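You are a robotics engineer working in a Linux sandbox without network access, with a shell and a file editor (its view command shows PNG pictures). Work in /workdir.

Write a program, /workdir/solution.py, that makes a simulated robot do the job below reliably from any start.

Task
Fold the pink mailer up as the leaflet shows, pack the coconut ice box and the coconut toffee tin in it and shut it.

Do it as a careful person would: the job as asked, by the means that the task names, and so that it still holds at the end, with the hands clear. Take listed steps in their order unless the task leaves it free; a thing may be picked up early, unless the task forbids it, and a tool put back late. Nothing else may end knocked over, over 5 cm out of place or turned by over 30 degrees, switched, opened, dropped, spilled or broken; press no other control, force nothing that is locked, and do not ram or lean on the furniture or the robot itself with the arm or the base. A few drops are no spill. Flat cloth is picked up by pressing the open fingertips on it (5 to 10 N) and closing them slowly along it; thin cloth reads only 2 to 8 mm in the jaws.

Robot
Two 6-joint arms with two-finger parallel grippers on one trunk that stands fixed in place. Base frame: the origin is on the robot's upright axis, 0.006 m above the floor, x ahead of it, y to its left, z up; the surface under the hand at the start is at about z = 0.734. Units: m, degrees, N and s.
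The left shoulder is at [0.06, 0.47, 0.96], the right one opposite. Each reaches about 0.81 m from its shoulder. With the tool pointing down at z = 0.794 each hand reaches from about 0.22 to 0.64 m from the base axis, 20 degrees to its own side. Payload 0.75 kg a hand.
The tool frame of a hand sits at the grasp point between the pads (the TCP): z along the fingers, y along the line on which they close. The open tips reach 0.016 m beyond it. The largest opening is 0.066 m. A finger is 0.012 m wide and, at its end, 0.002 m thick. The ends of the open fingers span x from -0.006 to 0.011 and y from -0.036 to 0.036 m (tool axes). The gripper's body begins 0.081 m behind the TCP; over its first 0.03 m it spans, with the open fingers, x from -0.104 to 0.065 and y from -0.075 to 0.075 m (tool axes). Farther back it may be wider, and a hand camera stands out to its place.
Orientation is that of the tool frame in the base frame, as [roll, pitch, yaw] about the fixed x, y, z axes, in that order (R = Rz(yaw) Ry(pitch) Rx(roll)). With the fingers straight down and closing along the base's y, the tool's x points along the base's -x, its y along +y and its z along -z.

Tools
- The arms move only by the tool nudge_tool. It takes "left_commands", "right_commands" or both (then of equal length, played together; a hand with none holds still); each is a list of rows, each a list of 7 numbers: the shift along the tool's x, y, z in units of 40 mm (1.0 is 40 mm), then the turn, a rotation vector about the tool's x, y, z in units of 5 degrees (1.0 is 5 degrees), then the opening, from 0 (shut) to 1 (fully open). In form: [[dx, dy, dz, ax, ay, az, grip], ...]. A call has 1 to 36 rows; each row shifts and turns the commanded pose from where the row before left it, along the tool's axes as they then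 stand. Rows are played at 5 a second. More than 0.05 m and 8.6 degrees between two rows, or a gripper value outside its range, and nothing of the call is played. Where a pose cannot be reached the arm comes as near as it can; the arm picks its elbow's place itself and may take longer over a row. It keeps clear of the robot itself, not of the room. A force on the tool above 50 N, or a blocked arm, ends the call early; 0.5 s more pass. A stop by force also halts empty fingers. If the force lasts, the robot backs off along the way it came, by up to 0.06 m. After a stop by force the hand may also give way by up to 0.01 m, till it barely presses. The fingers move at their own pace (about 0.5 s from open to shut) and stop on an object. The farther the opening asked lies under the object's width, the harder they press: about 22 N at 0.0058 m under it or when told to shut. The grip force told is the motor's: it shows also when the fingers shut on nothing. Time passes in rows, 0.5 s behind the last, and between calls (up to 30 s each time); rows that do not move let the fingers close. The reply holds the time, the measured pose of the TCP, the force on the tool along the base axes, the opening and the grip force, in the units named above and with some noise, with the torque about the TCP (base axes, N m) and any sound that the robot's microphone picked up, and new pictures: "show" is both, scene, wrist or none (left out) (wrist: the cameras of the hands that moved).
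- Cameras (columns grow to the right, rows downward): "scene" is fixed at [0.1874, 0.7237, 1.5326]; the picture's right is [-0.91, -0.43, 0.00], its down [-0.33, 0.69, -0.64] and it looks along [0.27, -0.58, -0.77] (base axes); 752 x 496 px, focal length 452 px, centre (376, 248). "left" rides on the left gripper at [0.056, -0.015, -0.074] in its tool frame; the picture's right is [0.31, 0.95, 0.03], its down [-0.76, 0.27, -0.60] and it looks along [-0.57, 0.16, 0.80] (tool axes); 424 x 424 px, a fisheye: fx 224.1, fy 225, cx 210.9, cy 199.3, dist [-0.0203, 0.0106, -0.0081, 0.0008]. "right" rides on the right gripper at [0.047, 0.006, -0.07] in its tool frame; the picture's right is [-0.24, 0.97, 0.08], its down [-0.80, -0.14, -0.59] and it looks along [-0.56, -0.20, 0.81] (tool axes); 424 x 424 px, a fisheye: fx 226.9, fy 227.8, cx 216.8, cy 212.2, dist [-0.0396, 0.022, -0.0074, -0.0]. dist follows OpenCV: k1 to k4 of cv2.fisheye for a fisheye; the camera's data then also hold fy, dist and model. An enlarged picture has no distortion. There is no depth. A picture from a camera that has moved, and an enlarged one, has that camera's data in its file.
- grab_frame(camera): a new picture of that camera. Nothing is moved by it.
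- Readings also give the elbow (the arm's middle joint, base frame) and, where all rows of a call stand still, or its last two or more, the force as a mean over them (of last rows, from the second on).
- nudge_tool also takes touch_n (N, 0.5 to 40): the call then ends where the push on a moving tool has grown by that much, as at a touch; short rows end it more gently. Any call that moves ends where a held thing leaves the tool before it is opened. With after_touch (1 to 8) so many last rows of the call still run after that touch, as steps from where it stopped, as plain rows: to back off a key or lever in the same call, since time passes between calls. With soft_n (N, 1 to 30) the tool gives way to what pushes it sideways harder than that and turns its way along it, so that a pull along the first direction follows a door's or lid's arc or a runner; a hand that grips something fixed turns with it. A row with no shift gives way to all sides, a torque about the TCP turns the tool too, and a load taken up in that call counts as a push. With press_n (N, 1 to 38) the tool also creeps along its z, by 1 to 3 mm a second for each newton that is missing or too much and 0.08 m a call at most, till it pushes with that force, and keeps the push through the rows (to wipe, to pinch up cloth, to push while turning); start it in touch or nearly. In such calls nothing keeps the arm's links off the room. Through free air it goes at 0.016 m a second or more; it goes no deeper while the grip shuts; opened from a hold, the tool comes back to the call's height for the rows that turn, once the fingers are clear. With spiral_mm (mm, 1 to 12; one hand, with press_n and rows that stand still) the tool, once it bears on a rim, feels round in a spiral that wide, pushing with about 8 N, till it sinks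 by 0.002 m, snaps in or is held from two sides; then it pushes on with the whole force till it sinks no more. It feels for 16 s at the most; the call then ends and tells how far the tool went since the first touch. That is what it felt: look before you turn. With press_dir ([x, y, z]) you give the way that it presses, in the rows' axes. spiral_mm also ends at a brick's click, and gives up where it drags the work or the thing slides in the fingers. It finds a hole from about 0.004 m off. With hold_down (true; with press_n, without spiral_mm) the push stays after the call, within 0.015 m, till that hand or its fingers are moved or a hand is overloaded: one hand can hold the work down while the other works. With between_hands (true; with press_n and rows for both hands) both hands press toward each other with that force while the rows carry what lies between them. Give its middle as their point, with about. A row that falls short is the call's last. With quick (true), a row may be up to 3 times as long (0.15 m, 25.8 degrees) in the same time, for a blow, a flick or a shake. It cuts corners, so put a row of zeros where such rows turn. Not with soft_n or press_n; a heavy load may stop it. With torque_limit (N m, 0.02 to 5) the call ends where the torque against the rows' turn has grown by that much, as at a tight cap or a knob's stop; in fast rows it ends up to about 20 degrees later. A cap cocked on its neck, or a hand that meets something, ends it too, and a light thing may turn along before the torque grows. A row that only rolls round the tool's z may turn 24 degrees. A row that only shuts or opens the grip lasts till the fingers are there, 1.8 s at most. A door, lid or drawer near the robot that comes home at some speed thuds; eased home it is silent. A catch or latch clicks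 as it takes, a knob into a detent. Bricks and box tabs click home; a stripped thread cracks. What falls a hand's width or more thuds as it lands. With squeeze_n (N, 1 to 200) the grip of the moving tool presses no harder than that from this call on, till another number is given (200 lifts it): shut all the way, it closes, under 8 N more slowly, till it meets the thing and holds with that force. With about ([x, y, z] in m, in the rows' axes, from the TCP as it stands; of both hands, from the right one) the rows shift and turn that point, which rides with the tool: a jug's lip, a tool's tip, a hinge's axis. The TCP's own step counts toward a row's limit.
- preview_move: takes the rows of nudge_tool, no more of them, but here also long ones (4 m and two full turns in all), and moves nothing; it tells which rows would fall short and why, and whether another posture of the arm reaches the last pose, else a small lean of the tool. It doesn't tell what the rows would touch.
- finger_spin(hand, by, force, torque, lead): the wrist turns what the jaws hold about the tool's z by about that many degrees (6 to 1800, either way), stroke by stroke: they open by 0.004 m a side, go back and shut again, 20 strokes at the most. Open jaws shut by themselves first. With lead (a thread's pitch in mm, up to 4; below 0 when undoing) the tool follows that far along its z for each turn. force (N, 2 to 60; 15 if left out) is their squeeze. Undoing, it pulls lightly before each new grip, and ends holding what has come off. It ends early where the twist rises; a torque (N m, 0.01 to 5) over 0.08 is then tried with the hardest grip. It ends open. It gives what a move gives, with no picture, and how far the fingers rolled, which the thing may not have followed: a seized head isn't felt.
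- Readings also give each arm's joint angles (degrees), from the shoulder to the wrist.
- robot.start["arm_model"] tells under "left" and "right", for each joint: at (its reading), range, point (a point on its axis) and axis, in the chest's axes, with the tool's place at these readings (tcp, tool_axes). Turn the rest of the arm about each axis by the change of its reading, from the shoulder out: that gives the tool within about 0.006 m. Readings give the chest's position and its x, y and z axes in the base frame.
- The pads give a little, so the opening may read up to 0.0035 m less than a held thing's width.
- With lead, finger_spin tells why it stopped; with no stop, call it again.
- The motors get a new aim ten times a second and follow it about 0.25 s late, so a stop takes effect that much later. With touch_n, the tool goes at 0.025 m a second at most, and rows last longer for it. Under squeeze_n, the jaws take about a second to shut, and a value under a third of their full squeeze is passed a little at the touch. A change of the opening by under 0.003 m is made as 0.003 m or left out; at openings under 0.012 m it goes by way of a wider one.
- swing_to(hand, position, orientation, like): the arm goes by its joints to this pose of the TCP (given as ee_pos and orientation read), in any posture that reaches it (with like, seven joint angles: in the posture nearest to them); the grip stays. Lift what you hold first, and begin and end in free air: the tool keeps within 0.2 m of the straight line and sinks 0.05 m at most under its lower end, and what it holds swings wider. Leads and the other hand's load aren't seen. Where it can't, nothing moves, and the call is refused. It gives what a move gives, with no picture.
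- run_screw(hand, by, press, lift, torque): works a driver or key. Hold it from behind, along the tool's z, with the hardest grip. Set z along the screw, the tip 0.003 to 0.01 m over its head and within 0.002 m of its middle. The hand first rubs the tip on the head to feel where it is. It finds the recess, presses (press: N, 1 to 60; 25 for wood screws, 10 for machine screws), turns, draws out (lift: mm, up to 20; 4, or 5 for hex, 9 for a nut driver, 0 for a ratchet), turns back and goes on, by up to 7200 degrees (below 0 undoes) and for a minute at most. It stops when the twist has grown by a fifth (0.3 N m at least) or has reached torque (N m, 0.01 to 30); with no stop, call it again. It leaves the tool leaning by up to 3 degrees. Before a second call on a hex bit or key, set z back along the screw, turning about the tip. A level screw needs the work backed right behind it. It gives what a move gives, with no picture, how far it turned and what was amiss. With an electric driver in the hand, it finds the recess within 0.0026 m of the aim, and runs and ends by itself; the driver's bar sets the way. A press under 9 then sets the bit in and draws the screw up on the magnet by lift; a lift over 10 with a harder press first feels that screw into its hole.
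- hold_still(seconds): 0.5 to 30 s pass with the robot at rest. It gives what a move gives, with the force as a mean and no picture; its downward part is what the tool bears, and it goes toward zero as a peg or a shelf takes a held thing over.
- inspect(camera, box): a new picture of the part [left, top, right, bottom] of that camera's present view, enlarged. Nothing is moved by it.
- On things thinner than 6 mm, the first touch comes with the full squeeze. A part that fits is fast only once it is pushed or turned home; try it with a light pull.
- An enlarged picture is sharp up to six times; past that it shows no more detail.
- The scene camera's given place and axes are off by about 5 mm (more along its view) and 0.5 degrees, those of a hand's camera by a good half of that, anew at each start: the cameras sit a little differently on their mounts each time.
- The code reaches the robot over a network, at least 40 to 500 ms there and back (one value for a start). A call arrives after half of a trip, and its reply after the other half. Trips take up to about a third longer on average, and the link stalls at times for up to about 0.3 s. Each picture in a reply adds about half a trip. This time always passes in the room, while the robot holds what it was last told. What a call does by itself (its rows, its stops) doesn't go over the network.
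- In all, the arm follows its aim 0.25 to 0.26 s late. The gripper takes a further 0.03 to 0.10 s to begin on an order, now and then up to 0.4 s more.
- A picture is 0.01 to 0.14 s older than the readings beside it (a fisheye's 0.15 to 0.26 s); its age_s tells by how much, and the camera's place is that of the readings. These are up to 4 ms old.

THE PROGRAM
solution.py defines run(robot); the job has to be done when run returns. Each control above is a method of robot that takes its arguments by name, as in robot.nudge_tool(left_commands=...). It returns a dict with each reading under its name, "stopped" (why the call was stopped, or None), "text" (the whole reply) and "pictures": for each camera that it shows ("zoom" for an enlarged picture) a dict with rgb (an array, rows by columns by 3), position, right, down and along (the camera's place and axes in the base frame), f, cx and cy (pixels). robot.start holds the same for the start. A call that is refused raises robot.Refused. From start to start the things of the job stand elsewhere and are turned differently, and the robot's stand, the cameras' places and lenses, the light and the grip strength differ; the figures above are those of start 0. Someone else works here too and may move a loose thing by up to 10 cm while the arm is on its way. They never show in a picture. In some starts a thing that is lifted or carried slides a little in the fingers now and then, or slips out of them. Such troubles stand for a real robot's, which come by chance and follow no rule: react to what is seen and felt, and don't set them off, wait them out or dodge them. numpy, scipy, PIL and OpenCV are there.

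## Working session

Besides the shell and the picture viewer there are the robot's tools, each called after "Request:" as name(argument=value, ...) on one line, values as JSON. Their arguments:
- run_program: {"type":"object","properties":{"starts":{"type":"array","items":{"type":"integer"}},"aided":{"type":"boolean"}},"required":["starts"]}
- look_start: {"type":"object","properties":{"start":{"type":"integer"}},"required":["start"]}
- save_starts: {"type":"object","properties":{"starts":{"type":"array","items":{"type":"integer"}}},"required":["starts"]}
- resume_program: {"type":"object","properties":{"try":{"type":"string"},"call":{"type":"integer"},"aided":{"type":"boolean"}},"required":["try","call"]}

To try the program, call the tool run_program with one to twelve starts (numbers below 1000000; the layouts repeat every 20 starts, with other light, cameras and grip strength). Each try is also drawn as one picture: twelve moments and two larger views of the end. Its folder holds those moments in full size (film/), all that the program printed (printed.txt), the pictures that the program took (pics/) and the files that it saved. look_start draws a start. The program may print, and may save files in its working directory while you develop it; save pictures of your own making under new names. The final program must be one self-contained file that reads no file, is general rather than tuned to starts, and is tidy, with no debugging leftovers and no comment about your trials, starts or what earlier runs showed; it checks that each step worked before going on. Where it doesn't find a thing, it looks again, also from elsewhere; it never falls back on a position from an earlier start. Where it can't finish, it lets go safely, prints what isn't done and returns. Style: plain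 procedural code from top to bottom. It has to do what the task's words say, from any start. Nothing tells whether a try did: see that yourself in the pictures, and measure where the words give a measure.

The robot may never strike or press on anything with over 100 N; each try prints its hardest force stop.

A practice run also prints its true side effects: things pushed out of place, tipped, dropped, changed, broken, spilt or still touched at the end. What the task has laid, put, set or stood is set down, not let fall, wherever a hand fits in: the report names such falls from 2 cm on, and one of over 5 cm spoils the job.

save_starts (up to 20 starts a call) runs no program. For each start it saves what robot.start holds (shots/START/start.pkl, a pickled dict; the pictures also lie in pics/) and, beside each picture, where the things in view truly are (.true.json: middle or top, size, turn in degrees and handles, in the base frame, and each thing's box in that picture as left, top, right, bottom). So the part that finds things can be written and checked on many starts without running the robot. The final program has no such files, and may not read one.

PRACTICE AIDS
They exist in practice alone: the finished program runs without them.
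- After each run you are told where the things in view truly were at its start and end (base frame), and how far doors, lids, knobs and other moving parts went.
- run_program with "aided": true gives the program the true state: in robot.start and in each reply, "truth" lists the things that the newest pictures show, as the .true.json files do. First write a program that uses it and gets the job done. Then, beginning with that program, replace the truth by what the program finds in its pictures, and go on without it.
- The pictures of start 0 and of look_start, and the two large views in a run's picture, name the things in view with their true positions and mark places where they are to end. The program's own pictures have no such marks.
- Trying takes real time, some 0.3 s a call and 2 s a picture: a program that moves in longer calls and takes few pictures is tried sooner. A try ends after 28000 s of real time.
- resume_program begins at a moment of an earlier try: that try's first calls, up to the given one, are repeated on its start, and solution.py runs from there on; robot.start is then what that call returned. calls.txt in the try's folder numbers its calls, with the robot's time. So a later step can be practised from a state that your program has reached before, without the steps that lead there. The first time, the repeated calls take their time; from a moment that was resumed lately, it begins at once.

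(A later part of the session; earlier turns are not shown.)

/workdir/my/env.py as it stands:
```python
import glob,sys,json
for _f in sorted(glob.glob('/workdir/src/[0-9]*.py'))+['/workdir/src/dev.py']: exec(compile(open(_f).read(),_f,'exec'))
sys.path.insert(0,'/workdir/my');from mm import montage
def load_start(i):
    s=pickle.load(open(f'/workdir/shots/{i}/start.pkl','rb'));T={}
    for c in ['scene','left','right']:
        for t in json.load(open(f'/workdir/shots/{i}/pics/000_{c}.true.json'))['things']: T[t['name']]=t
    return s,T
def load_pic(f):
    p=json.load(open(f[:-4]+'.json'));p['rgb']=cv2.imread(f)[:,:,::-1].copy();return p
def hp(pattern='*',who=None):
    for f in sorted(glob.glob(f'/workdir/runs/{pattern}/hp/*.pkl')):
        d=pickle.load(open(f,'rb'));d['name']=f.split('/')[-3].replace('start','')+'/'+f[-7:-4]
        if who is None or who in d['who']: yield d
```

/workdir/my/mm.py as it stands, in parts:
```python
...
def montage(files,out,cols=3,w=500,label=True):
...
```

Request:
run_program(starts=[110,111,112,113,114,115,116,117,118,119])

```text
start 110: the program ran to its end; ended at 1794 s after 881 calls; force stops 0; side effects: none; picture: runs/089_start110/film.png
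truly, at the start (base frame, m): pink mailer middle [0.334, 0.07, 0.745], turned -112.0 degrees; coconut ice box middle [0.259, -0.34, 0.758], turned -92.0 degrees; pink mailer inside top [0.338, 0.068, 0.747], turned -112.0 degrees; coconut toffee tin middle [0.336, -0.372, 0.758], turned 118.0 degrees; pink mailer right outer wall middle [0.291, -0.037, 0.745], turned to -0.0 degrees (shut 90.0, open 0.0); pink mailer right wall top middle [0.278, -0.07, 0.745], turned to 0.0 degrees (shut 90.0, open 0.0); pink mailer right front ear middle [0.215, 0.004, 0.745], turned to -0.0 degrees (shut 90.0, open 0.0); black sweets tray middle [0.304, -0.346, 0.75], turned 64.0 degrees; pink mailer right inner wall middle [0.266, -0.101, 0.745], turned to 0.0 degrees (shut 90.0, open 0.0); pink mailer right back ear middle [0.375, -0.06, 0.745], turned to 0.0 degrees (shut 90.0, open 0.0); pink mailer front wall middle [0.253, 0.102, 0.745], turned to 0.0 degrees (shut 90.0, open 0.0); pink mailer back wall middle [0.416, 0.037, 0.745], turned to -0.0 degrees (shut 90.0, open 0.0); pink mailer right lid wing middle [0.461, -0.084, 0.745], turned to 0.0 degrees (shut 90.0, open 0.0); pink mailer left outer wall middle [0.377, 0.176, 0.745], turned to -0.0 degrees (shut 90.0, open 0.0); pink mailer left front ear middle [0.293, 0.199, 0.745], turned to -0.0 degrees (shut 90.0, open 0.0); pink mailer lid middle [0.496, 0.005, 0.745], turned to -0.0 degrees (shut 90.0, open 0.0)
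truly, at the end (base frame, m): pink mailer middle [0.405, 0.077, 0.745], turned -84.0 degrees; coconut ice box middle [0.259, -0.34, 0.758], turned -92.0 degrees; pink mailer inside top [0.409, 0.077, 0.747], turned -84.0 degrees; coconut toffee tin middle [0.336, -0.372, 0.758], turned 118.0 degrees; black sweets tray middle [0.304, -0.346, 0.75], turned 64.0 degrees; pink mailer left lid wing middle [0.451, 0.178, 0.864], turned to 0.0 degrees (shut 90.0, open 0.0); pink mailer left wall top middle [0.396, 0.156, 0.809], turned to 87.6 degrees (shut 90.0, open 0.0); pink mailer tuck flap middle [0.463, 0.083, 0.946], turned to -0.0 degrees (shut 90.0, open 0.0); pink mailer left outer wall middle [0.395, 0.16, 0.777], turned to 89.6 degrees (shut 90.0, open 0.0); pink mailer lid middle [0.462, 0.083, 0.863], turned to -0.8 degrees (shut 90.0, open 0.0)
truly, parts that move: pink mailer right outer wall turns from 90 (shut) to 0 (open) degrees: -0 at the start, -1.7 to 90.4 on the way, 89.6 at the end; pink mailer right wall top turns from 90 (shut) to 0 (open) degrees: 0 at the start, 0 to 98.6 on the way, 90.3 at the end; pink mailer right front ear turns from 90 (shut) to 0 (open) degrees: -0 at the start, -25.4 to 161.6 on the way, 89.5 at the end; pink mailer right inner wall turns from 90 (shut) to 0 (open) degrees: 0 at the start, -0.1 to 109.6 on the way, 89 at the end; pink mailer right back ear turns from 90 (shut) to 0 (open) degrees: 0 at the start, -20.1 to 155.9 on the way, 89.5 at the end; pink mailer front wall turns from 90 (shut) to 0 (open) degrees: 0 at the start, 0 to 147.3 on the way, 89.8 at the end; pink mailer back wall turns from 90 (shut) to 0 (open) degrees: -0 at the start, -0.2 to 145.1 on the way, 90 at the end; pink mailer right lid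 wing turns from 90 (shut) to 0 (open) degrees: 0 at the start, 0 to 2.7 on the way, 1.1 at the end
Trouble at "stand the front wall up": the front wall does not stand.
Trouble at "fold the left walls": the mailer does not look as expected.
Trouble at "fold the left walls": the mailer does not look as expected.
Trouble at "fold the left walls": the mailer does not look as expected.
Trouble at "fold the left walls": the mailer does not look as expected.
Trouble at "fold the left walls": the mailer does not look as expected.
Trouble at "fold the left walls": the mailer does not look as expected.
Not done: fold the left walls; press the left walls home; set the mailer ready for packing; pack the coconut ice box; pack the coconut toffee tin; fold the tuck flap; fold the right wing in; fold the left wing in; shut the lid.

start 111: the program ran to its end; ended at 1098 s after 526 calls; force stops 0; side effects: none; picture: runs/089_start111/film.png
truly, at the start (base frame, m): pink mailer middle [0.398, 0.296, 0.748], turned -49.0 degrees; coconut ice box middle [0.517, -0.139, 0.76], turned 135.0 degrees; pink mailer inside top [0.401, 0.298, 0.749], turned -49.0 degrees; coconut toffee tin middle [0.466, -0.18, 0.759], turned -48.0 degrees; pink mailer left outer wall middle [0.322, 0.382, 0.748], turned to -0.0 degrees (shut 90.0, open 0.0); pink mailer back wall middle [0.464, 0.353, 0.748], turned to -0.0 degrees (shut 90.0, open 0.0); pink mailer left back ear middle [0.394, 0.432, 0.748], turned to 0.0 degrees (shut 90.0, open 0.0); pink mailer left wall top middle [0.299, 0.409, 0.748], turned to 0.0 degrees (shut 90.0, open 0.0); pink mailer front wall middle [0.332, 0.238, 0.748], turned to 0.0 degrees (shut 90.0, open 0.0); pink mailer left front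 ear middle [0.263, 0.318, 0.748], turned to -0.0 degrees (shut 90.0, open 0.0); pink mailer left inner wall middle [0.277, 0.435, 0.748], turned to 0.0 degrees (shut 90.0, open 0.0); pink mailer left lid wing middle [0.467, 0.482, 0.748], turned to 0.0 degrees (shut 90.0, open 0.0); pink mailer lid middle [0.529, 0.41, 0.748], turned to -0.0 degrees (shut 90.0, open 0.0); pink mailer right outer wall middle [0.473, 0.209, 0.748], turned to -0.0 degrees (shut 90.0, open 0.0); pink mailer right back ear middle [0.532, 0.273, 0.748], turned to 0.0 degrees (shut 90.0, open 0.0); pink mailer right front ear middle [0.401, 0.16, 0.748], turned to -0.0 degrees (shut 90.0, open 0.0)
truly, at the end (base frame, m): pink mailer middle [0.402, 0.08, 0.748], turned -86.0 degrees; coconut ice box middle [0.406, 0.111, 0.759], turned 9.0 degrees; pink mailer inside top [0.406, 0.081, 0.749], turned -86.0 degrees; coconut toffee tin middle [0.412, 0.05, 0.758], turned -143.0 degrees; pink mailer left wall top middle [0.396, 0.16, 0.811], turned to 90.6 degrees (shut 90.0, open 0.0); pink mailer left outer wall middle [0.396, 0.164, 0.779], turned to 89.6 degrees (shut 90.0, open 0.0); pink mailer left lid wing middle [0.398, 0.152, 0.785], turned to 89.6 degrees (shut 90.0, open 0.0); pink mailer left inner wall middle [0.396, 0.157, 0.78], turned to 88.8 degrees (shut 90.0, open 0.0)
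truly, parts that move: pink mailer left outer wall turns from 90 (shut) to 0 (open) degrees: -0 at the start, -0 to 90.4 on the way, 89.6 at the end; pink mailer back wall turns from 90 (shut) to 0 (open) degrees: -0 at the start, -0.2 to 150.5 on the way, 91.1 at the end; pink mailer left back ear turns from 90 (shut) to 0 (open) degrees: 0 at the start, -40.5 to 159.6 on the way, 89.5 at the end; pink mailer left wall top turns from 90 (shut) to 0 (open) degrees: 0 at the start, -0.1 to 98.4 on the way, 90.6 at the end; pink mailer front wall turns from 90 (shut) to 0 (open) degrees: 0 at the start, 0 to 151.1 on the way, 89.3 at the end; pink mailer left front ear turns from 90 (shut) to 0 (open) degrees: -0 at the start, -40.5 to 160.3 on the way, 89.5 at the end; pink mailer left inner wall turns from 90 (shut) to 0 (open) degrees: 0 at the start, -0.1 to 110.7 on the way, 88.8 at the end; pink mailer left lid wing turns from 90 (shut) to 0 (open) degrees: 0 at the start, -1.6 to 153.4 on the way, 89.6 at the end
The mailer is folded, packed and shut.

start 112: the program ran to its end; ended at 1072 s after 559 calls; force stops 0; side effects: none; picture: runs/089_start112/film.png
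truly, at the start (base frame, m): pink mailer middle [0.295, 0.15, 0.738], turned -97.0 degrees; coconut ice box middle [0.333, -0.259, 0.75], turned -68.0 degrees; pink mailer inside top [0.299, 0.149, 0.739], turned -97.0 degrees; coconut toffee tin middle [0.302, -0.165, 0.75], turned -114.0 degrees; pink mailer back wall middle [0.383, 0.138, 0.738], turned to -0.0 degrees (shut 90.0, open 0.0); pink mailer lid middle [0.468, 0.127, 0.738], turned to -0.0 degrees (shut 90.0, open 0.0); pink mailer left back ear middle [0.395, 0.243, 0.738], turned to 0.0 degrees (shut 90.0, open 0.0); black sweets tray middle [0.31, -0.231, 0.742], turned -174.0 degrees; pink mailer right back ear middle [0.368, 0.034, 0.738], turned to 0.0 degrees (shut 90.0, open 0.0); pink mailer left lid wing middle [0.481, 0.222, 0.738], turned to 0.0 degrees (shut 90.0, open 0.0); pink mailer right lid wing middle [0.456, 0.033, 0.738], turned to 0.0 degrees (shut 90.0, open 0.0); pink mailer right inner wall middle [0.271, -0.033, 0.738], turned to 0.0 degrees (shut 90.0, open 0.0); pink mailer left outer wall middle [0.31, 0.264, 0.738], turned to -0.0 degrees (shut 90.0, open 0.0); pink mailer right outer wall middle [0.28, 0.036, 0.738], turned to -0.0 degrees (shut 90.0, open 0.0); pink mailer tuck flap middle [0.55, 0.116, 0.738], turned to -0.0 degrees (shut 90.0, open 0.0); pink mailer right wall top middle [0.276, 0.001, 0.738], turned to 0.0 degrees (shut 90.0, open 0.0)
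truly, at the end (base frame, m): pink mailer middle [0.391, 0.081, 0.738], turned -86.0 degrees; coconut ice box middle [0.397, 0.116, 0.749], turned 8.0 degrees; pink mailer inside top [0.395, 0.081, 0.739], turned -86.0 degrees; coconut toffee tin middle [0.399, 0.053, 0.749], turned -62.0 degrees; pink mailer left wall top middle [0.385, 0.161, 0.801], turned to 88.6 degrees (shut 90.0, open 0.0); black sweets tray middle [0.31, -0.231, 0.742], turned -174.0 degrees; pink mailer left outer wall middle [0.384, 0.164, 0.769], turned to 89.6 degrees (shut 90.0, open 0.0); pink mailer left lid wing middle [0.386, 0.152, 0.775], turned to 91.0 degrees (shut 90.0, open 0.0)
truly, parts that move: pink mailer back wall turns from 90 (shut) to 0 (open) degrees: -0 at the start, -0.2 to 147.9 on the way, 91.1 at the end; pink mailer lid turns from 90 (shut) to 0 (open) degrees: -0 at the start, -1.1 to 91.3 on the way, 91.3 at the end; pink mailer left back ear turns from 90 (shut) to 0 (open) degrees: 0 at the start, -37 to 156.7 on the way, 89.5 at the end; pink mailer right back ear turns from 90 (shut) to 0 (open) degrees: 0 at the start, -27.8 to 158.2 on the way, 89.5 at the end; pink mailer left lid wing turns from 90 (shut) to 0 (open) degrees: 0 at the start, 0 to 155.8 on the way, 91 at the end; pink mailer right lid wing turns from 90 (shut) to 0 (open) degrees: 0 at the start, -17.7 to 153.7 on the way, 89.9 at the end; pink mailer right inner wall turns from 90 (shut) to 0 (open) degrees: 0 at the start, 0 to 110.3 on the way, 88.7 at the end; pink mailer left outer wall turns from 90 (shut) to 0 (open) degrees: -0 at the start, -0 to 90.4 on the way, 89.6 at the end
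Trouble at "pack the coconut toffee tin": the toffee tin is not in the jaws.
The mailer is folded, packed and shut.

start 113: the program ran to its end; ended at 1221 s after 535 calls; force stops 0; side effects: none; picture: runs/089_start113/film.png
truly, at the start (base frame, m): pink mailer middle [0.324, 0.075, 0.747], turned -85.0 degrees; coconut ice box middle [0.447, -0.259, 0.759], turned 95.0 degrees; pink mailer inside top [0.328, 0.075, 0.749], turned -85.0 degrees; coconut toffee tin middle [0.512, -0.321, 0.759], turned -165.0 degrees; pink mailer front wall middle [0.237, 0.067, 0.747], turned to 0.0 degrees (shut 90.0, open 0.0); pink mailer right front ear middle [0.247, -0.038, 0.747], turned to -0.0 degrees (shut 90.0, open 0.0); pink mailer right outer wall middle [0.334, -0.04, 0.747], turned to -0.0 degrees (shut 90.0, open 0.0); black sweets tray middle [0.48, -0.284, 0.752], turned 53.0 degrees; pink mailer right wall top middle [0.337, -0.075, 0.747], turned to 0.0 degrees (shut 90.0, open 0.0); pink mailer back wall middle [0.412, 0.082, 0.747], turned to -0.0 degrees (shut 90.0, open 0.0); pink mailer right inner wall middle [0.34, -0.109, 0.747], turned to 0.0 degrees (shut 90.0, open 0.0); pink mailer right back ear middle [0.42, -0.022, 0.747], turned to 0.0 degrees (shut 90.0, open 0.0); pink mailer left front ear middle [0.228, 0.171, 0.747], turned to -0.0 degrees (shut 90.0, open 0.0); pink mailer left outer wall middle [0.314, 0.189, 0.747], turned to -0.0 degrees (shut 90.0, open 0.0); pink mailer left wall top middle [0.311, 0.224, 0.747], turned to 0.0 degrees (shut 90.0, open 0.0); pink mailer left back ear middle [0.401, 0.187, 0.747], turned to 0.0 degrees (shut 90.0, open 0.0)
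truly, at the end (base frame, m): pink mailer middle [0.393, 0.079, 0.747], turned -85.0 degrees; coconut ice box middle [0.397, 0.112, 0.758], turned 6.0 degrees; pink mailer inside top [0.397, 0.08, 0.749], turned -85.0 degrees; coconut toffee tin middle [0.407, 0.048, 0.758], turned -138.0 degrees; black sweets tray middle [0.48, -0.284, 0.752], turned 53.0 degrees; pink mailer left wall top middle [0.386, 0.159, 0.811], turned to 88.7 degrees (shut 90.0, open 0.0); pink mailer left outer wall middle [0.385, 0.163, 0.779], turned to 89.6 degrees (shut 90.0, open 0.0); pink mailer left lid wing middle [0.388, 0.152, 0.785], turned to 89.1 degrees (shut 90.0, open 0.0); pink mailer left inner wall middle [0.386, 0.155, 0.78], turned to 90.7 degrees (shut 90.0, open 0.0)
truly, parts that move: pink mailer front wall turns from 90 (shut) to 0 (open) degrees: 0 at the start, 0 to 151.5 on the way, 89.5 at the end; pink mailer right front ear turns from 90 (shut) to 0 (open) degrees: -0 at the start, -41.1 to 162.7 on the way, 89.5 at the end; pink mailer right outer wall turns from 90 (shut) to 0 (open) degrees: -0 at the start, -8.9 to 90.5 on the way, 89.6 at the end; pink mailer right wall top turns from 90 (shut) to 0 (open) degrees: 0 at the start, -0.1 to 99.4 on the way, 90.6 at the end; pink mailer back wall turns from 90 (shut) to 0 (open) degrees: -0 at the start, -0.2 to 151.8 on the way, 90.9 at the end; pink mailer right inner wall turns from 90 (shut) to 0 (open) degrees: 0 at the start, 0 to 110.9 on the way, 88.8 at the end; pink mailer right back ear turns from 90 (shut) to 0 (open) degrees: 0 at the start, -42.5 to 161.8 on the way, 89.5 at the end; pink mailer left front ear turns from 90 (shut) to 0 (open) degrees: -0 at the start, -41.2 to 161.3 on the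 way, 89.5 at the end
The mailer is folded, packed and shut.

start 114: the program ran to its end; ended at 1014 s after 525 calls; force stops 0; side effects: none; picture: runs/089_start114/film.png
truly, at the start (base frame, m): pink mailer middle [0.315, 0.001, 0.735], turned -109.0 degrees; coconut ice box middle [0.423, -0.36, 0.747], turned -121.0 degrees; pink mailer inside top [0.319, 0.0, 0.736], turned -109.0 degrees; coconut toffee tin middle [0.376, -0.316, 0.747], turned -34.0 degrees; pink mailer back wall middle [0.398, -0.028, 0.735], turned to -0.0 degrees (shut 90.0, open 0.0); pink mailer left outer wall middle [0.353, 0.11, 0.735], turned to -0.0 degrees (shut 90.0, open 0.0); pink mailer left back ear middle [0.432, 0.071, 0.735], turned to 0.0 degrees (shut 90.0, open 0.0); pink mailer left wall top middle [0.365, 0.143, 0.735], turned to 0.0 degrees (shut 90.0, open 0.0); pink mailer front wall middle [0.232, 0.031, 0.735], turned to 0.0 degrees (shut 90.0, open 0.0); pink mailer left front ear middle [0.268, 0.129, 0.735], turned to -0.0 degrees (shut 90.0, open 0.0); pink mailer left inner wall middle [0.376, 0.175, 0.735], turned to 0.0 degrees (shut 90.0, open 0.0); pink mailer lid middle [0.48, -0.057, 0.735], turned to -0.0 degrees (shut 90.0, open 0.0); pink mailer right outer wall middle [0.277, -0.107, 0.735], turned to -0.0 degrees (shut 90.0, open 0.0); pink mailer left lid wing middle [0.512, 0.033, 0.735], turned to 0.0 degrees (shut 90.0, open 0.0); pink mailer right back ear middle [0.362, -0.126, 0.735], turned to 0.0 degrees (shut 90.0, open 0.0); pink mailer right front ear middle [0.198, -0.069, 0.735], turned to -0.0 degrees (shut 90.0, open 0.0)
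truly, at the end (base frame, m): pink mailer middle [0.393, 0.078, 0.735], turned -84.0 degrees; coconut ice box middle [0.394, 0.111, 0.746], turned -168.0 degrees; pink mailer inside top [0.397, 0.079, 0.736], turned -84.0 degrees; coconut toffee tin middle [0.398, 0.052, 0.746], turned -8.0 degrees; black sweets tray middle [0.407, -0.341, 0.739], turned -102.0 degrees; pink mailer left wall top middle [0.385, 0.158, 0.798], turned to 90.2 degrees (shut 90.0, open 0.0); pink mailer left outer wall middle [0.385, 0.161, 0.766], turned to 89.6 degrees (shut 90.0, open 0.0); pink mailer left lid wing middle [0.387, 0.15, 0.772], turned to 89.0 degrees (shut 90.0, open 0.0); pink mailer left inner wall middle [0.386, 0.154, 0.767], turned to 89.1 degrees (shut 90.0, open 0.0)
truly, parts that move: pink mailer back wall turns from 90 (shut) to 0 (open) degrees: -0 at the start, -0.2 to 148 on the way, 91.1 at the end; pink mailer left outer wall turns from 90 (shut) to 0 (open) degrees: -0 at the start, -0 to 90.4 on the way, 89.6 at the end; pink mailer left back ear turns from 90 (shut) to 0 (open) degrees: 0 at the start, -37.7 to 156.4 on the way, 89.5 at the end; pink mailer left wall top turns from 90 (shut) to 0 (open) degrees: 0 at the start, -0.1 to 98.6 on the way, 90.2 at the end; pink mailer front wall turns from 90 (shut) to 0 (open) degrees: 0 at the start, 0 to 148.3 on the way, 89.3 at the end; pink mailer left front ear turns from 90 (shut) to 0 (open) degrees: -0 at the start, -38.8 to 162.1 on the way, 89.5 at the end; pink mailer left inner wall turns from 90 (shut) to 0 (open) degrees: 0 at the start, -0.1 to 113 on the way, 89.1 at the end; pink mailer lid turns from 90 (shut) to 0 (open) degrees: -0 at the start, -1.1 to 91.3 on the way, 91.3 at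 the end
The mailer is folded, packed and shut.

start 115: the program ran to its end; ended at 1046 s after 531 calls; force stops 0; side effects: none; picture: runs/089_start115/film.png
truly, at the start (base frame, m): pink mailer middle [0.343, 0.15, 0.743], turned -91.0 degrees; coconut ice box middle [0.406, -0.207, 0.755], turned -69.0 degrees; pink mailer inside top [0.347, 0.15, 0.745], turned -91.0 degrees; coconut toffee tin middle [0.499, -0.217, 0.755], turned 11.0 degrees; pink mailer back wall middle [0.431, 0.148, 0.743], turned to -0.0 degrees (shut 90.0, open 0.0); pink mailer left outer wall middle [0.345, 0.265, 0.743], turned to -0.0 degrees (shut 90.0, open 0.0); pink mailer left back ear middle [0.431, 0.253, 0.743], turned to 0.0 degrees (shut 90.0, open 0.0); pink mailer left wall top middle [0.345, 0.299, 0.743], turned to 0.0 degrees (shut 90.0, open 0.0); pink mailer front wall middle [0.255, 0.151, 0.743], turned to 0.0 degrees (shut 90.0, open 0.0); pink mailer right inner wall middle [0.34, -0.034, 0.743], turned to 0.0 degrees (shut 90.0, open 0.0); pink mailer left front ear middle [0.258, 0.256, 0.743], turned to -0.0 degrees (shut 90.0, open 0.0); black sweets tray middle [0.451, -0.225, 0.748], turned 87.0 degrees; pink mailer left inner wall middle [0.346, 0.334, 0.743], turned to 0.0 degrees (shut 90.0, open 0.0); pink mailer lid middle [0.517, 0.147, 0.743], turned to -0.0 degrees (shut 90.0, open 0.0); pink mailer right back ear middle [0.428, 0.043, 0.743], turned to 0.0 degrees (shut 90.0, open 0.0); pink mailer right outer wall middle [0.341, 0.035, 0.743], turned to -0.0 degrees (shut 90.0, open 0.0)
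truly, at the end (base frame, m): pink mailer middle [0.4, 0.086, 0.743], turned -84.0 degrees; coconut ice box middle [0.404, 0.121, 0.754], turned -171.0 degrees; pink mailer inside top [0.404, 0.086, 0.745], turned -84.0 degrees; coconut toffee tin middle [0.411, 0.06, 0.754], turned 38.0 degrees; pink mailer left wall top middle [0.392, 0.166, 0.807], turned to 88.7 degrees (shut 90.0, open 0.0); black sweets tray middle [0.451, -0.225, 0.748], turned 87.0 degrees; pink mailer left outer wall middle [0.392, 0.169, 0.775], turned to 89.6 degrees (shut 90.0, open 0.0); pink mailer left lid wing middle [0.394, 0.158, 0.781], turned to 89.7 degrees (shut 90.0, open 0.0); pink mailer left inner wall middle [0.393, 0.162, 0.776], turned to 90.7 degrees (shut 90.0, open 0.0)
truly, parts that move: pink mailer back wall turns from 90 (shut) to 0 (open) degrees: -0 at the start, -0.2 to 149.7 on the way, 90.9 at the end; pink mailer left outer wall turns from 90 (shut) to 0 (open) degrees: -0 at the start, -0 to 90.4 on the way, 89.6 at the end; pink mailer left back ear turns from 90 (shut) to 0 (open) degrees: 0 at the start, -39.6 to 160.2 on the way, 89.5 at the end; pink mailer left wall top turns from 90 (shut) to 0 (open) degrees: 0 at the start, -0.1 to 99.3 on the way, 88.7 at the end; pink mailer front wall turns from 90 (shut) to 0 (open) degrees: 0 at the start, 0 to 150.2 on the way, 89.5 at the end; pink mailer right inner wall turns from 90 (shut) to 0 (open) degrees: 0 at the start, 0 to 110.6 on the way, 88.7 at the end; pink mailer left front ear turns from 90 (shut) to 0 (open) degrees: -0 at the start, -40.5 to 160.9 on the way, 89.5 at the end; pink mailer left inner wall turns from 90 (shut) to 0 (open) degrees: 0 at the start, -0.1 to 110.7 on the way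, 90.7 at the end
The mailer is folded, packed and shut.

start 116: the program ran to its end; ended at 1007 s after 539 calls; force stops 0; side effects: none; picture: runs/089_start116/film.png
truly, at the start (base frame, m): pink mailer middle [0.362, 0.114, 0.744], turned -97.0 degrees; coconut ice box middle [0.368, -0.241, 0.757], turned -92.0 degrees; pink mailer inside top [0.366, 0.114, 0.746], turned -97.0 degrees; coconut toffee tin middle [0.271, -0.255, 0.756], turned -99.0 degrees; black sweets tray middle [0.328, -0.245, 0.749], turned -70.0 degrees; pink mailer right inner wall middle [0.341, -0.069, 0.744], turned to 0.0 degrees (shut 90.0, open 0.0); pink mailer right wall top middle [0.345, -0.035, 0.744], turned to 0.0 degrees (shut 90.0, open 0.0); pink mailer right outer wall middle [0.349, 0.0, 0.744], turned to -0.0 degrees (shut 90.0, open 0.0); pink mailer right front ear middle [0.264, 0.02, 0.744], turned to -0.0 degrees (shut 90.0, open 0.0); pink mailer front wall middle [0.275, 0.124, 0.744], turned to 0.0 degrees (shut 90.0, open 0.0); pink mailer right back ear middle [0.436, 0.0, 0.744], turned to 0.0 degrees (shut 90.0, open 0.0); pink mailer left front ear middle [0.288, 0.229, 0.744], turned to -0.0 degrees (shut 90.0, open 0.0); pink mailer back wall middle [0.45, 0.104, 0.744], turned to -0.0 degrees (shut 90.0, open 0.0); pink mailer right lid wing middle [0.525, -0.001, 0.744], turned to 0.0 degrees (shut 90.0, open 0.0); pink mailer left outer wall middle [0.376, 0.228, 0.744], turned to -0.0 degrees (shut 90.0, open 0.0); pink mailer left wall top middle [0.38, 0.263, 0.744], turned to 0.0 degrees (shut 90.0, open 0.0)
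truly, at the end (base frame, m): pink mailer middle [0.391, 0.079, 0.744], turned -85.0 degrees; coconut ice box middle [0.393, 0.113, 0.756], turned -171.0 degrees; pink mailer inside top [0.395, 0.079, 0.746], turned -85.0 degrees; coconut toffee tin middle [0.403, 0.045, 0.755], turned 103.0 degrees; black sweets tray middle [0.328, -0.245, 0.749], turned -70.0 degrees; pink mailer left wall top middle [0.385, 0.159, 0.807], turned to 88.9 degrees (shut 90.0, open 0.0); pink mailer left outer wall middle [0.385, 0.162, 0.776], turned to 89.6 degrees (shut 90.0, open 0.0); pink mailer left lid wing middle [0.387, 0.15, 0.782], turned to 92.2 degrees (shut 90.0, open 0.0); pink mailer left inner wall middle [0.385, 0.155, 0.776], turned to 90.5 degrees (shut 90.0, open 0.0)
truly, parts that move: pink mailer right inner wall turns from 90 (shut) to 0 (open) degrees: 0 at the start, 0 to 110.2 on the way, 90.4 at the end; pink mailer right wall top turns from 90 (shut) to 0 (open) degrees: 0 at the start, 0 to 98 on the way, 88.9 at the end; pink mailer right outer wall turns from 90 (shut) to 0 (open) degrees: -0 at the start, -0.5 to 90.5 on the way, 89.6 at the end; pink mailer right front ear turns from 90 (shut) to 0 (open) degrees: -0 at the start, -28.1 to 159.5 on the way, 89.7 at the end; pink mailer front wall turns from 90 (shut) to 0 (open) degrees: 0 at the start, 0 to 148.6 on the way, 89.4 at the end; pink mailer right back ear turns from 90 (shut) to 0 (open) degrees: 0 at the start, -30.1 to 160.2 on the way, 89.8 at the end; pink mailer left front ear turns from 90 (shut) to 0 (open) degrees: -0 at the start, -37.5 to 163.4 on the way, 89.5 at the end; pink mailer back wall turns from 90 (shut) to 0 (open) degrees: -0 at the start, -0 to 148.7 on the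 way, 91 at the end
The mailer is folded, packed and shut.

start 117: the program ran to its end; ended at 1147 s after 525 calls; force stops 0; side effects: none; picture: runs/089_start117/film.png
truly, at the start (base frame, m): pink mailer middle [0.358, 0.13, 0.749], turned -66.0 degrees; coconut ice box middle [0.55, -0.178, 0.761], turned -154.0 degrees; pink mailer inside top [0.361, 0.131, 0.75], turned -66.0 degrees; coconut toffee tin middle [0.578, -0.299, 0.76], turned -114.0 degrees; pink mailer front wall middle [0.278, 0.094, 0.749], turned to 0.0 degrees (shut 90.0, open 0.0); pink mailer right outer wall middle [0.405, 0.025, 0.749], turned to -0.0 degrees (shut 90.0, open 0.0); pink mailer right front ear middle [0.322, -0.001, 0.749], turned to -0.0 degrees (shut 90.0, open 0.0); pink mailer back wall middle [0.438, 0.166, 0.749], turned to -0.0 degrees (shut 90.0, open 0.0); pink mailer right inner wall middle [0.433, -0.038, 0.749], turned to 0.0 degrees (shut 90.0, open 0.0); pink mailer left outer wall middle [0.311, 0.235, 0.749], turned to -0.0 degrees (shut 90.0, open 0.0); pink mailer left front ear middle [0.236, 0.19, 0.749], turned to -0.0 degrees (shut 90.0, open 0.0); pink mailer right wall top middle [0.419, -0.007, 0.749], turned to 0.0 degrees (shut 90.0, open 0.0); pink mailer right back ear middle [0.48, 0.069, 0.749], turned to 0.0 degrees (shut 90.0, open 0.0); pink mailer left back ear middle [0.394, 0.261, 0.749], turned to 0.0 degrees (shut 90.0, open 0.0); pink mailer left wall top middle [0.297, 0.267, 0.749], turned to 0.0 degrees (shut 90.0, open 0.0); black sweets tray middle [0.565, -0.23, 0.753], turned 11.0 degrees
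truly, at the end (base frame, m): pink mailer middle [0.398, 0.083, 0.749], turned -84.0 degrees; coconut ice box middle [0.4, 0.122, 0.76], turned -168.0 degrees; pink mailer inside top [0.402, 0.083, 0.75], turned -84.0 degrees; coconut toffee tin middle [0.41, 0.055, 0.759], turned -117.0 degrees; pink mailer left wall top middle [0.391, 0.163, 0.812], turned to 90.2 degrees (shut 90.0, open 0.0); pink mailer left outer wall middle [0.39, 0.166, 0.78], turned to 89.6 degrees (shut 90.0, open 0.0); pink mailer left lid wing middle [0.392, 0.155, 0.786], turned to 89.1 degrees (shut 90.0, open 0.0); pink mailer left inner wall middle [0.391, 0.159, 0.781], turned to 89.1 degrees (shut 90.0, open 0.0); black sweets tray middle [0.566, -0.229, 0.753], turned 12.0 degrees
truly, parts that move: pink mailer front wall turns from 90 (shut) to 0 (open) degrees: 0 at the start, 0 to 150.9 on the way, 89.4 at the end; pink mailer right outer wall turns from 90 (shut) to 0 (open) degrees: -0 at the start, -6 to 90.4 on the way, 89.6 at the end; pink mailer right front ear turns from 90 (shut) to 0 (open) degrees: -0 at the start, -38.8 to 163.6 on the way, 90 at the end; pink mailer back wall turns from 90 (shut) to 0 (open) degrees: -0 at the start, -0.2 to 150.2 on the way, 90.9 at the end; pink mailer right inner wall turns from 90 (shut) to 0 (open) degrees: 0 at the start, 0 to 111.7 on the way, 89.5 at the end; pink mailer left outer wall turns from 90 (shut) to 0 (open) degrees: -0 at the start, -0 to 90.4 on the way, 89.6 at the end; pink mailer left front ear turns from 90 (shut) to 0 (open) degrees: -0 at the start, -40.3 to 159.5 on the way, 89.5 at the end; pink mailer right wall top turns from 90 (shut) to 0 (open) degrees: 0 at the start, -0.1 to 99.3 on the way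, 89.8 at the end
The mailer is folded, packed and shut.

start 118: the program ran to its end; ended at 1025 s after 528 calls; force stops 0; side effects: none; picture: runs/089_start118/film.png
truly, at the start (base frame, m): pink mailer middle [0.323, 0.063, 0.733], turned -85.0 degrees; coconut ice box middle [0.456, -0.249, 0.745], turned -77.0 degrees; pink mailer inside top [0.327, 0.063, 0.734], turned -85.0 degrees; coconut toffee tin middle [0.392, -0.268, 0.745], turned -129.0 degrees; pink mailer back wall middle [0.411, 0.071, 0.733], turned to -0.0 degrees (shut 90.0, open 0.0); pink mailer left outer wall middle [0.312, 0.177, 0.733], turned to -0.0 degrees (shut 90.0, open 0.0); pink mailer left back ear middle [0.399, 0.175, 0.733], turned to 0.0 degrees (shut 90.0, open 0.0); pink mailer front wall middle [0.236, 0.054, 0.733], turned to 0.0 degrees (shut 90.0, open 0.0); pink mailer left wall top middle [0.309, 0.212, 0.733], turned to 0.0 degrees (shut 90.0, open 0.0); pink mailer left front ear middle [0.227, 0.159, 0.733], turned to -0.0 degrees (shut 90.0, open 0.0); pink mailer right outer wall middle [0.334, -0.052, 0.733], turned to -0.0 degrees (shut 90.0, open 0.0); pink mailer right back ear middle [0.419, -0.034, 0.733], turned to 0.0 degrees (shut 90.0, open 0.0); pink mailer lid middle [0.497, 0.079, 0.733], turned to -0.0 degrees (shut 90.0, open 0.0); pink mailer left inner wall middle [0.306, 0.246, 0.733], turned to 0.0 degrees (shut 90.0, open 0.0); pink mailer right front ear middle [0.247, -0.05, 0.733], turned to -0.0 degrees (shut 90.0, open 0.0); pink mailer left lid wing middle [0.488, 0.174, 0.733], turned to 0.0 degrees (shut 90.0, open 0.0)
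truly, at the end (base frame, m): pink mailer middle [0.397, 0.086, 0.733], turned -85.0 degrees; coconut ice box middle [0.401, 0.12, 0.744], turned -171.0 degrees; pink mailer inside top [0.401, 0.086, 0.734], turned -85.0 degrees; coconut toffee tin middle [0.409, 0.056, 0.744], turned -133.0 degrees; black sweets tray middle [0.434, -0.258, 0.737], turned -94.0 degrees; pink mailer left wall top middle [0.39, 0.166, 0.796], turned to 89.5 degrees (shut 90.0, open 0.0); pink mailer left outer wall middle [0.389, 0.169, 0.765], turned to 89.6 degrees (shut 90.0, open 0.0); pink mailer left lid wing middle [0.391, 0.158, 0.77], turned to 89.1 degrees (shut 90.0, open 0.0); pink mailer left inner wall middle [0.39, 0.162, 0.765], turned to 89.9 degrees (shut 90.0, open 0.0)
truly, parts that move: pink mailer back wall turns from 90 (shut) to 0 (open) degrees: -0 at the start, -0.1 to 146.8 on the way, 91.1 at the end; pink mailer left outer wall turns from 90 (shut) to 0 (open) degrees: -0 at the start, -0 to 90.5 on the way, 89.6 at the end; pink mailer left back ear turns from 90 (shut) to 0 (open) degrees: 0 at the start, -35.8 to 159.6 on the way, 89.5 at the end; pink mailer front wall turns from 90 (shut) to 0 (open) degrees: 0 at the start, 0 to 147 on the way, 89.3 at the end; pink mailer left wall top turns from 90 (shut) to 0 (open) degrees: 0 at the start, 0 to 99.1 on the way, 89.5 at the end; pink mailer left front ear turns from 90 (shut) to 0 (open) degrees: -0 at the start, -37.8 to 159.9 on the way, 89.5 at the end; pink mailer right outer wall turns from 90 (shut) to 0 (open) degrees: -0 at the start, -3.8 to 90.5 on the way, 89.6 at the end; pink mailer right back ear turns from 90 (shut) to 0 (open) degrees: 0 at the start, -25 to 158.6 on the way,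 89.5 at the end
The mailer is folded, packed and shut.

start 119: the program ran to its end; ended at 1190 s after 532 calls; force stops 0; side effects: none; picture: runs/089_start119/film.png
truly, at the start (base frame, m): pink mailer middle [0.317, -0.016, 0.749], turned -84.0 degrees; coconut ice box middle [0.492, -0.355, 0.762], turned -174.0 degrees; pink mailer inside top [0.321, -0.015, 0.751], turned -84.0 degrees; coconut toffee tin middle [0.428, -0.289, 0.762], turned -21.0 degrees; pink mailer back wall middle [0.405, -0.007, 0.749], turned to -0.0 degrees (shut 90.0, open 0.0); pink mailer left back ear middle [0.392, 0.098, 0.749], turned to 0.0 degrees (shut 90.0, open 0.0); pink mailer left outer wall middle [0.305, 0.099, 0.749], turned to -0.0 degrees (shut 90.0, open 0.0); pink mailer left wall top middle [0.301, 0.133, 0.749], turned to 0.0 degrees (shut 90.0, open 0.0); pink mailer front wall middle [0.23, -0.025, 0.749], turned to 0.0 degrees (shut 90.0, open 0.0); pink mailer lid middle [0.49, 0.002, 0.749], turned to -0.0 degrees (shut 90.0, open 0.0); pink mailer left front ear middle [0.22, 0.08, 0.749], turned to -0.0 degrees (shut 90.0, open 0.0); pink mailer left lid wing middle [0.481, 0.097, 0.749], turned to 0.0 degrees (shut 90.0, open 0.0); pink mailer left inner wall middle [0.298, 0.168, 0.749], turned to 0.0 degrees (shut 90.0, open 0.0); pink mailer right back ear middle [0.414, -0.111, 0.749], turned to 0.0 degrees (shut 90.0, open 0.0); pink mailer right outer wall middle [0.329, -0.13, 0.749], turned to -0.0 degrees (shut 90.0, open 0.0); pink mailer right lid wing middle [0.501, -0.092, 0.749], turned to 0.0 degrees (shut 90.0, open 0.0)
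truly, at the end (base frame, m): pink mailer middle [0.393, 0.08, 0.749], turned -85.0 degrees; coconut ice box middle [0.397, 0.115, 0.761], turned -173.0 degrees; pink mailer inside top [0.397, 0.081, 0.751], turned -85.0 degrees; coconut toffee tin middle [0.404, 0.048, 0.761], turned 36.0 degrees; black sweets tray middle [0.462, -0.313, 0.754], turned -149.0 degrees; pink mailer left wall top middle [0.386, 0.16, 0.813], turned to 90.0 degrees (shut 90.0, open 0.0); pink mailer left outer wall middle [0.386, 0.163, 0.781], turned to 89.6 degrees (shut 90.0, open 0.0); pink mailer left lid wing middle [0.388, 0.151, 0.787], turned to 92.3 degrees (shut 90.0, open 0.0); pink mailer left inner wall middle [0.386, 0.156, 0.782], turned to 89.4 degrees (shut 90.0, open 0.0)
truly, parts that move: pink mailer back wall turns from 90 (shut) to 0 (open) degrees: -0 at the start, -0.2 to 145.8 on the way, 91.1 at the end; pink mailer left back ear turns from 90 (shut) to 0 (open) degrees: 0 at the start, -35.5 to 159.3 on the way, 89.5 at the end; pink mailer left outer wall turns from 90 (shut) to 0 (open) degrees: -0 at the start, -0 to 90.5 on the way, 89.6 at the end; pink mailer left wall top turns from 90 (shut) to 0 (open) degrees: 0 at the start, -0.1 to 98.9 on the way, 90 at the end; pink mailer front wall turns from 90 (shut) to 0 (open) degrees: 0 at the start, 0 to 145.1 on the way, 89.3 at the end; pink mailer lid turns from 90 (shut) to 0 (open) degrees: -0 at the start, -1.8 to 91.3 on the way, 91.2 at the end; pink mailer left front ear turns from 90 (shut) to 0 (open) degrees: -0 at the start, -36.5 to 161.6 on the way, 89.5 at the end; pink mailer left lid wing turns from 90 (shut) to 0 (open) degrees: 0 at the start, -0.7 to 157.3 on the way, 92.3 at the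 end
The mailer is folded, packed and shut.
```

```bash
cd /workdir; ls runs/089_start110; ls runs/089_start110/pics | grep png | tr '\n' ' '; cat P; cat my/rg.py; cat my/v.py
```

```text
calls.txt
film
film.png
pics
printed.txt
solution.py
000_left.png 000_right.png 000_scene.png 006_left.png 010_left.png 013_left.png 017_left.png 020_left.png 024_left.png 028_left.png 032_left.png 035_left.png 040_right.png 044_right.png 047_right.png 051_right.png 055_right.png 058_right.png 062_right.png 066_right.png 069_right.png 074_right.png 078_right.png 081_right.png 087_left.png 091_left.png 107_left.png 116_left.png 127_left.png 138_left.png 156_left.png 161_left.png 173_left.png 176_left.png 184_left.png 194_left.png 208_left.png 211_left.png 224_left.png 227_left.png 240_left.png 243_left.png 256_left.png 259_left.png 285_left.png 288_left.png 298_left.png 306_left.png 320_left.png 323_left.png 337_left.png 340_left.png 349_right.png 363_right.png 366_right.png 380_right.png 393_right.png 396_right.png 415_right.png 423_right.png 428_right.png 434_left.png 451_left.png 454_left.png 457_left.png 503_left.png 506_left.png 509_left.png 512_left.png 555_left.png 558_left.png 561_left.png 564_left.png 568_left.png 579_right.png 585_left.png 588_left.png 591_left.png 594_left.png 597_left.png 609_right.png 615_left.png 618_left.png 621_left.png 624_left.png 627_left.png 671_left.png 674_left.png 677_left.png 680_left.png 725_left.png 728_left.png 731_left.png 734_left.png 737_left.png 749_right.png 755_left.png 758_left.png 761_left.png 764_left.png 767_left.png 810_left.png 813_left.png 817_left.png 820_left.png 865_left.png 868_left.png 871_left.png 874_left.png 877_left.png 888_right.png 894_left.png 897_left.png 900_left.png 903_left.png 906_left.png 918_right.png 924_left.png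 927_left.png 930_left.png 933_left.png 936_left.png #!/bin/bash
# P run_start from to [cols width kind]: montage of the pictures taken in calls from..to
cd /workdir; python3 - "$@" <<'E'
import sys,glob,re;sys.path.insert(0,'my');from mm import montage
a=sys.argv;d=glob.glob('runs/'+a[1])[0];kind=a[6] if len(a)>6 else 'zoom'
calls=[int(re.match(r'\s*(\d+)',l).group(1)) for l in open(d+'/calls.txt') if re.search('inspect|grab_frame',l)]
f=sorted(x for x in glob.glob(d+'/pics/*.png') if not x.split('/')[-1].startswith('000'));calls=calls[-len(f):]
s=[(c,x) for c,x in zip(calls,f) if int(a[2])<=c<=int(a[3]) and re.search(kind,x.split('/')[-1])];print([c for c,x in s])
montage([x for c,x in s],'my/a.png',int(a[4]) if len(a)>4 else 4,int(a[5]) if len(a)>5 else 380)
E
exec(open('/workdir/my/v.py').read())
N=0
for run in sorted(glob.glob('/workdir/runs/'+sys.argv[1])):
  for l in open(run+'/log.txt'):
    m=re.match(r'LOOK (\d+) \[(.*?)\].* (\d+) ([\d.]+) (\w+=.*)',l)
    if not m: continue
    old={k:int(v) for k,v in re.findall(r'(\w+)=(-?\d+)',m.group(5))}
    if len(old)<2 and len(sys.argv)<3: continue
    d=pickle.load(open(f'{run}/hp/{int(m.group(1)):03d}.pkl','rb'));p=dev(d,tints_of(dict(d,name=run.split('/')[-1].replace('start','')+'/0')));w=d['world'];world.update(w)
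    L=[k for k in PANELS if short(k) in old and (k!='back' or 'stand_wall' in d['who'] and 'front' not in old)]
    M,f,c,s=track_mailer(p,w['mailer'],w['folds'],L);N+=1
    dp=np.r_[M[:2,3],heading(M)]-np.array(m.group(2).split(),float)
    ch=[(short(k),old[short(k)],round(f[k]),d['tr'].get(k)) for k in L if abs(f[k]-old[short(k)])>3]
    if abs(dp).max()>1.5 or ch or s<float(m.group(4))-.04: print(run[-11:],m.group(1),dp,m.group(4),round(s,2),ch[:4])
print(N)
exec(open('/workdir/my/env.py').read())
def dev(d,level=None):
    p=d['pic'];h=d['hand'];develop(p,inv(d['tool'][h])@p['pose'],d['width'][h],level);return p
def levels(run):
    import re
    st=run.split('start')[1];L={'left':[],'right':[]}
    for d in hp('*start'+st,'calibration_view'): L[d['hand']].append(dev(d)['pink_level'])
    return {h:np.median(v) for h,v in L.items()}
def overlay(p,m,f,txt='',zoom=2):
    im=cv2.resize(p['rgb'][:,:,::-1],None,fx=zoom,fy=zoom,interpolation=cv2.INTER_CUBIC)
    for c in cv2.findContours(np.uint8(p['usable']['teal']),0,1)[0]: cv2.polylines(im,[c*zoom],True,(255,120,0),1)
    if m is not None:
        px,n=on_screen(p,apply(m,folded(f,*mailer_outline(p,m,f))));ds,fo=colour_edges(p,'pink',px,n,3)
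        for q,dd,ff in zip(px,ds,fo): cv2.circle(im,tuple(np.int32((q+.5)*zoom*16-8).tolist()),20,(0,255,0) if ff and abs(dd)<1.2 else (0,255,255) if ff else (0,0,255),-1,16,4)
    cv2.putText(im,txt,(4,14*zoom),0,.5*zoom,(0,255,255),zoom);return im
_T={}
def tints_of(d):
    if 'tints' in d['pic']: return d['pic']['tints']
    run=d['name'].split('/')[0].replace('_','_start');k=(run,d['hand'])
    if k not in _T: _T[k]=np.median([dev(x)['tints'] for x in hp(run,'calibrate') if x['hand']==d['hand']] or [(d['pic']['pink_level'],.3)],0)
    return _T[k]
```

View /workdir/runs/089_start110/film.png

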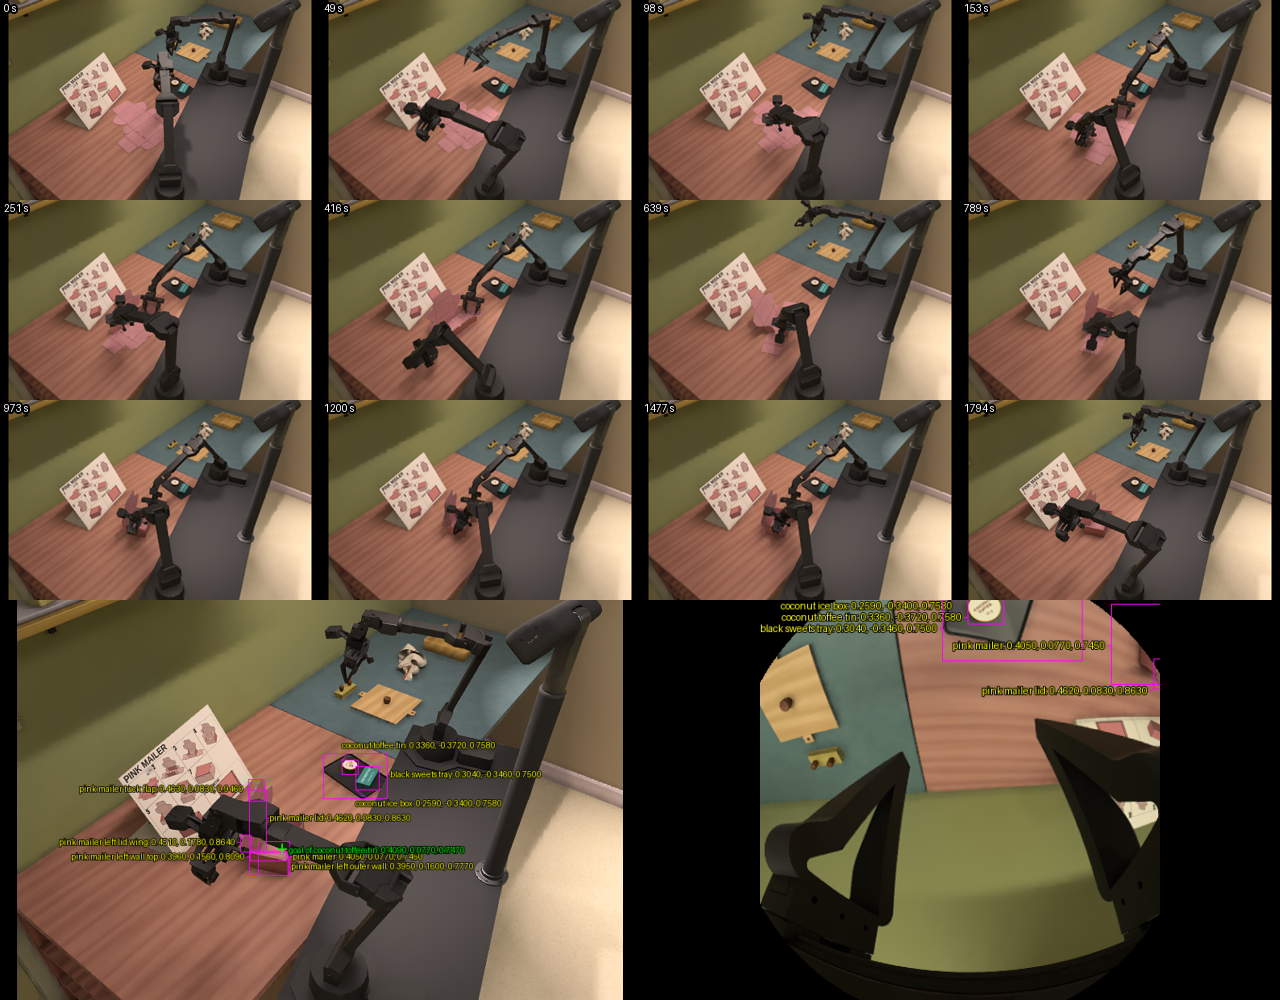

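```bash
cd /workdir && cat my/env.py; cat my/mm.py; cat runs/089_start110/pics/503_left.json; python3 - <<'E'
import sys;sys.path.insert(0,'my');from mm import montage
d='runs/089_start110/pics/'
montage([d+x+'_left.png' for x in '006 138 194 211 227 243 259 288 451 454 457 503 506 512 585 936'.split()],'my/a.png',4,380)
E
```

```text
import glob,sys,json
for _f in sorted(glob.glob('/workdir/src/[0-9]*.py'))+['/workdir/src/dev.py']: exec(compile(open(_f).read(),_f,'exec'))
sys.path.insert(0,'/workdir/my');from mm import montage
def load_start(i):
    s=pickle.load(open(f'/workdir/shots/{i}/start.pkl','rb'));T={}
    for c in ['scene','left','right']:
        for t in json.load(open(f'/workdir/shots/{i}/pics/000_{c}.true.json'))['things']: T[t['name']]=t
    return s,T
def load_pic(f):
    p=json.load(open(f[:-4]+'.json'));p['rgb']=cv2.imread(f)[:,:,::-1].copy();return p
def hp(pattern='*',who=None):
    for f in sorted(glob.glob(f'/workdir/runs/{pattern}/hp/*.pkl')):
        d=pickle.load(open(f,'rb'));d['name']=f.split('/')[-3].replace('start','')+'/'+f[-7:-4]
        if who is None or who in d['who']: yield d
import sys,cv2,numpy as np
def montage(files,out,cols=3,w=500,label=True):
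    ims=[]
    for f in files:
        im=cv2.imread(f) if isinstance(f,str) else f
        im=cv2.resize(im,(w,int(im.shape[0]*w/im.shape[1])),interpolation=cv2.INTER_AREA if w<im.shape[1] else cv2.INTER_CUBIC)
        if label and isinstance(f,str): cv2.putText(im,f.split('/')[-1][:-4],(4,14),0,.45,(0,255,255),1)
        ims.append(im)
    rows=[]
    for i in range(0,len(ims),cols):
        r=ims[i:i+cols];h=max(x.shape[0] for x in r)
        r=[np.pad(x,((0,h-x.shape[0]),(0,0),(0,0))) for x in r]+[np.zeros((h,w,3),np.uint8)]*(cols-len(r))
        rows.append(np.hstack(r))
    cv2.imwrite(out,np.vstack(rows))
if __name__=='__main__':
    montage(sys.argv[3:],'/workdir/my/a.png',int(sys.argv[1]),int(sys.argv[2]))
{"position": [0.2501, 0.245, 0.9796], "right": [0.3616, 0.9286, -0.0835], "down": [0.455, -0.0975, 0.8852], "along": [0.8138, -0.358, -0.4577], "f": 232.8, "cx": 222.2, "cy": 217.1, "fy": 233.7, "dist": [-0.0628, 0.0263, -0.0063, 0.0001], "model": "fisheye", "age_s": 0.191}
```

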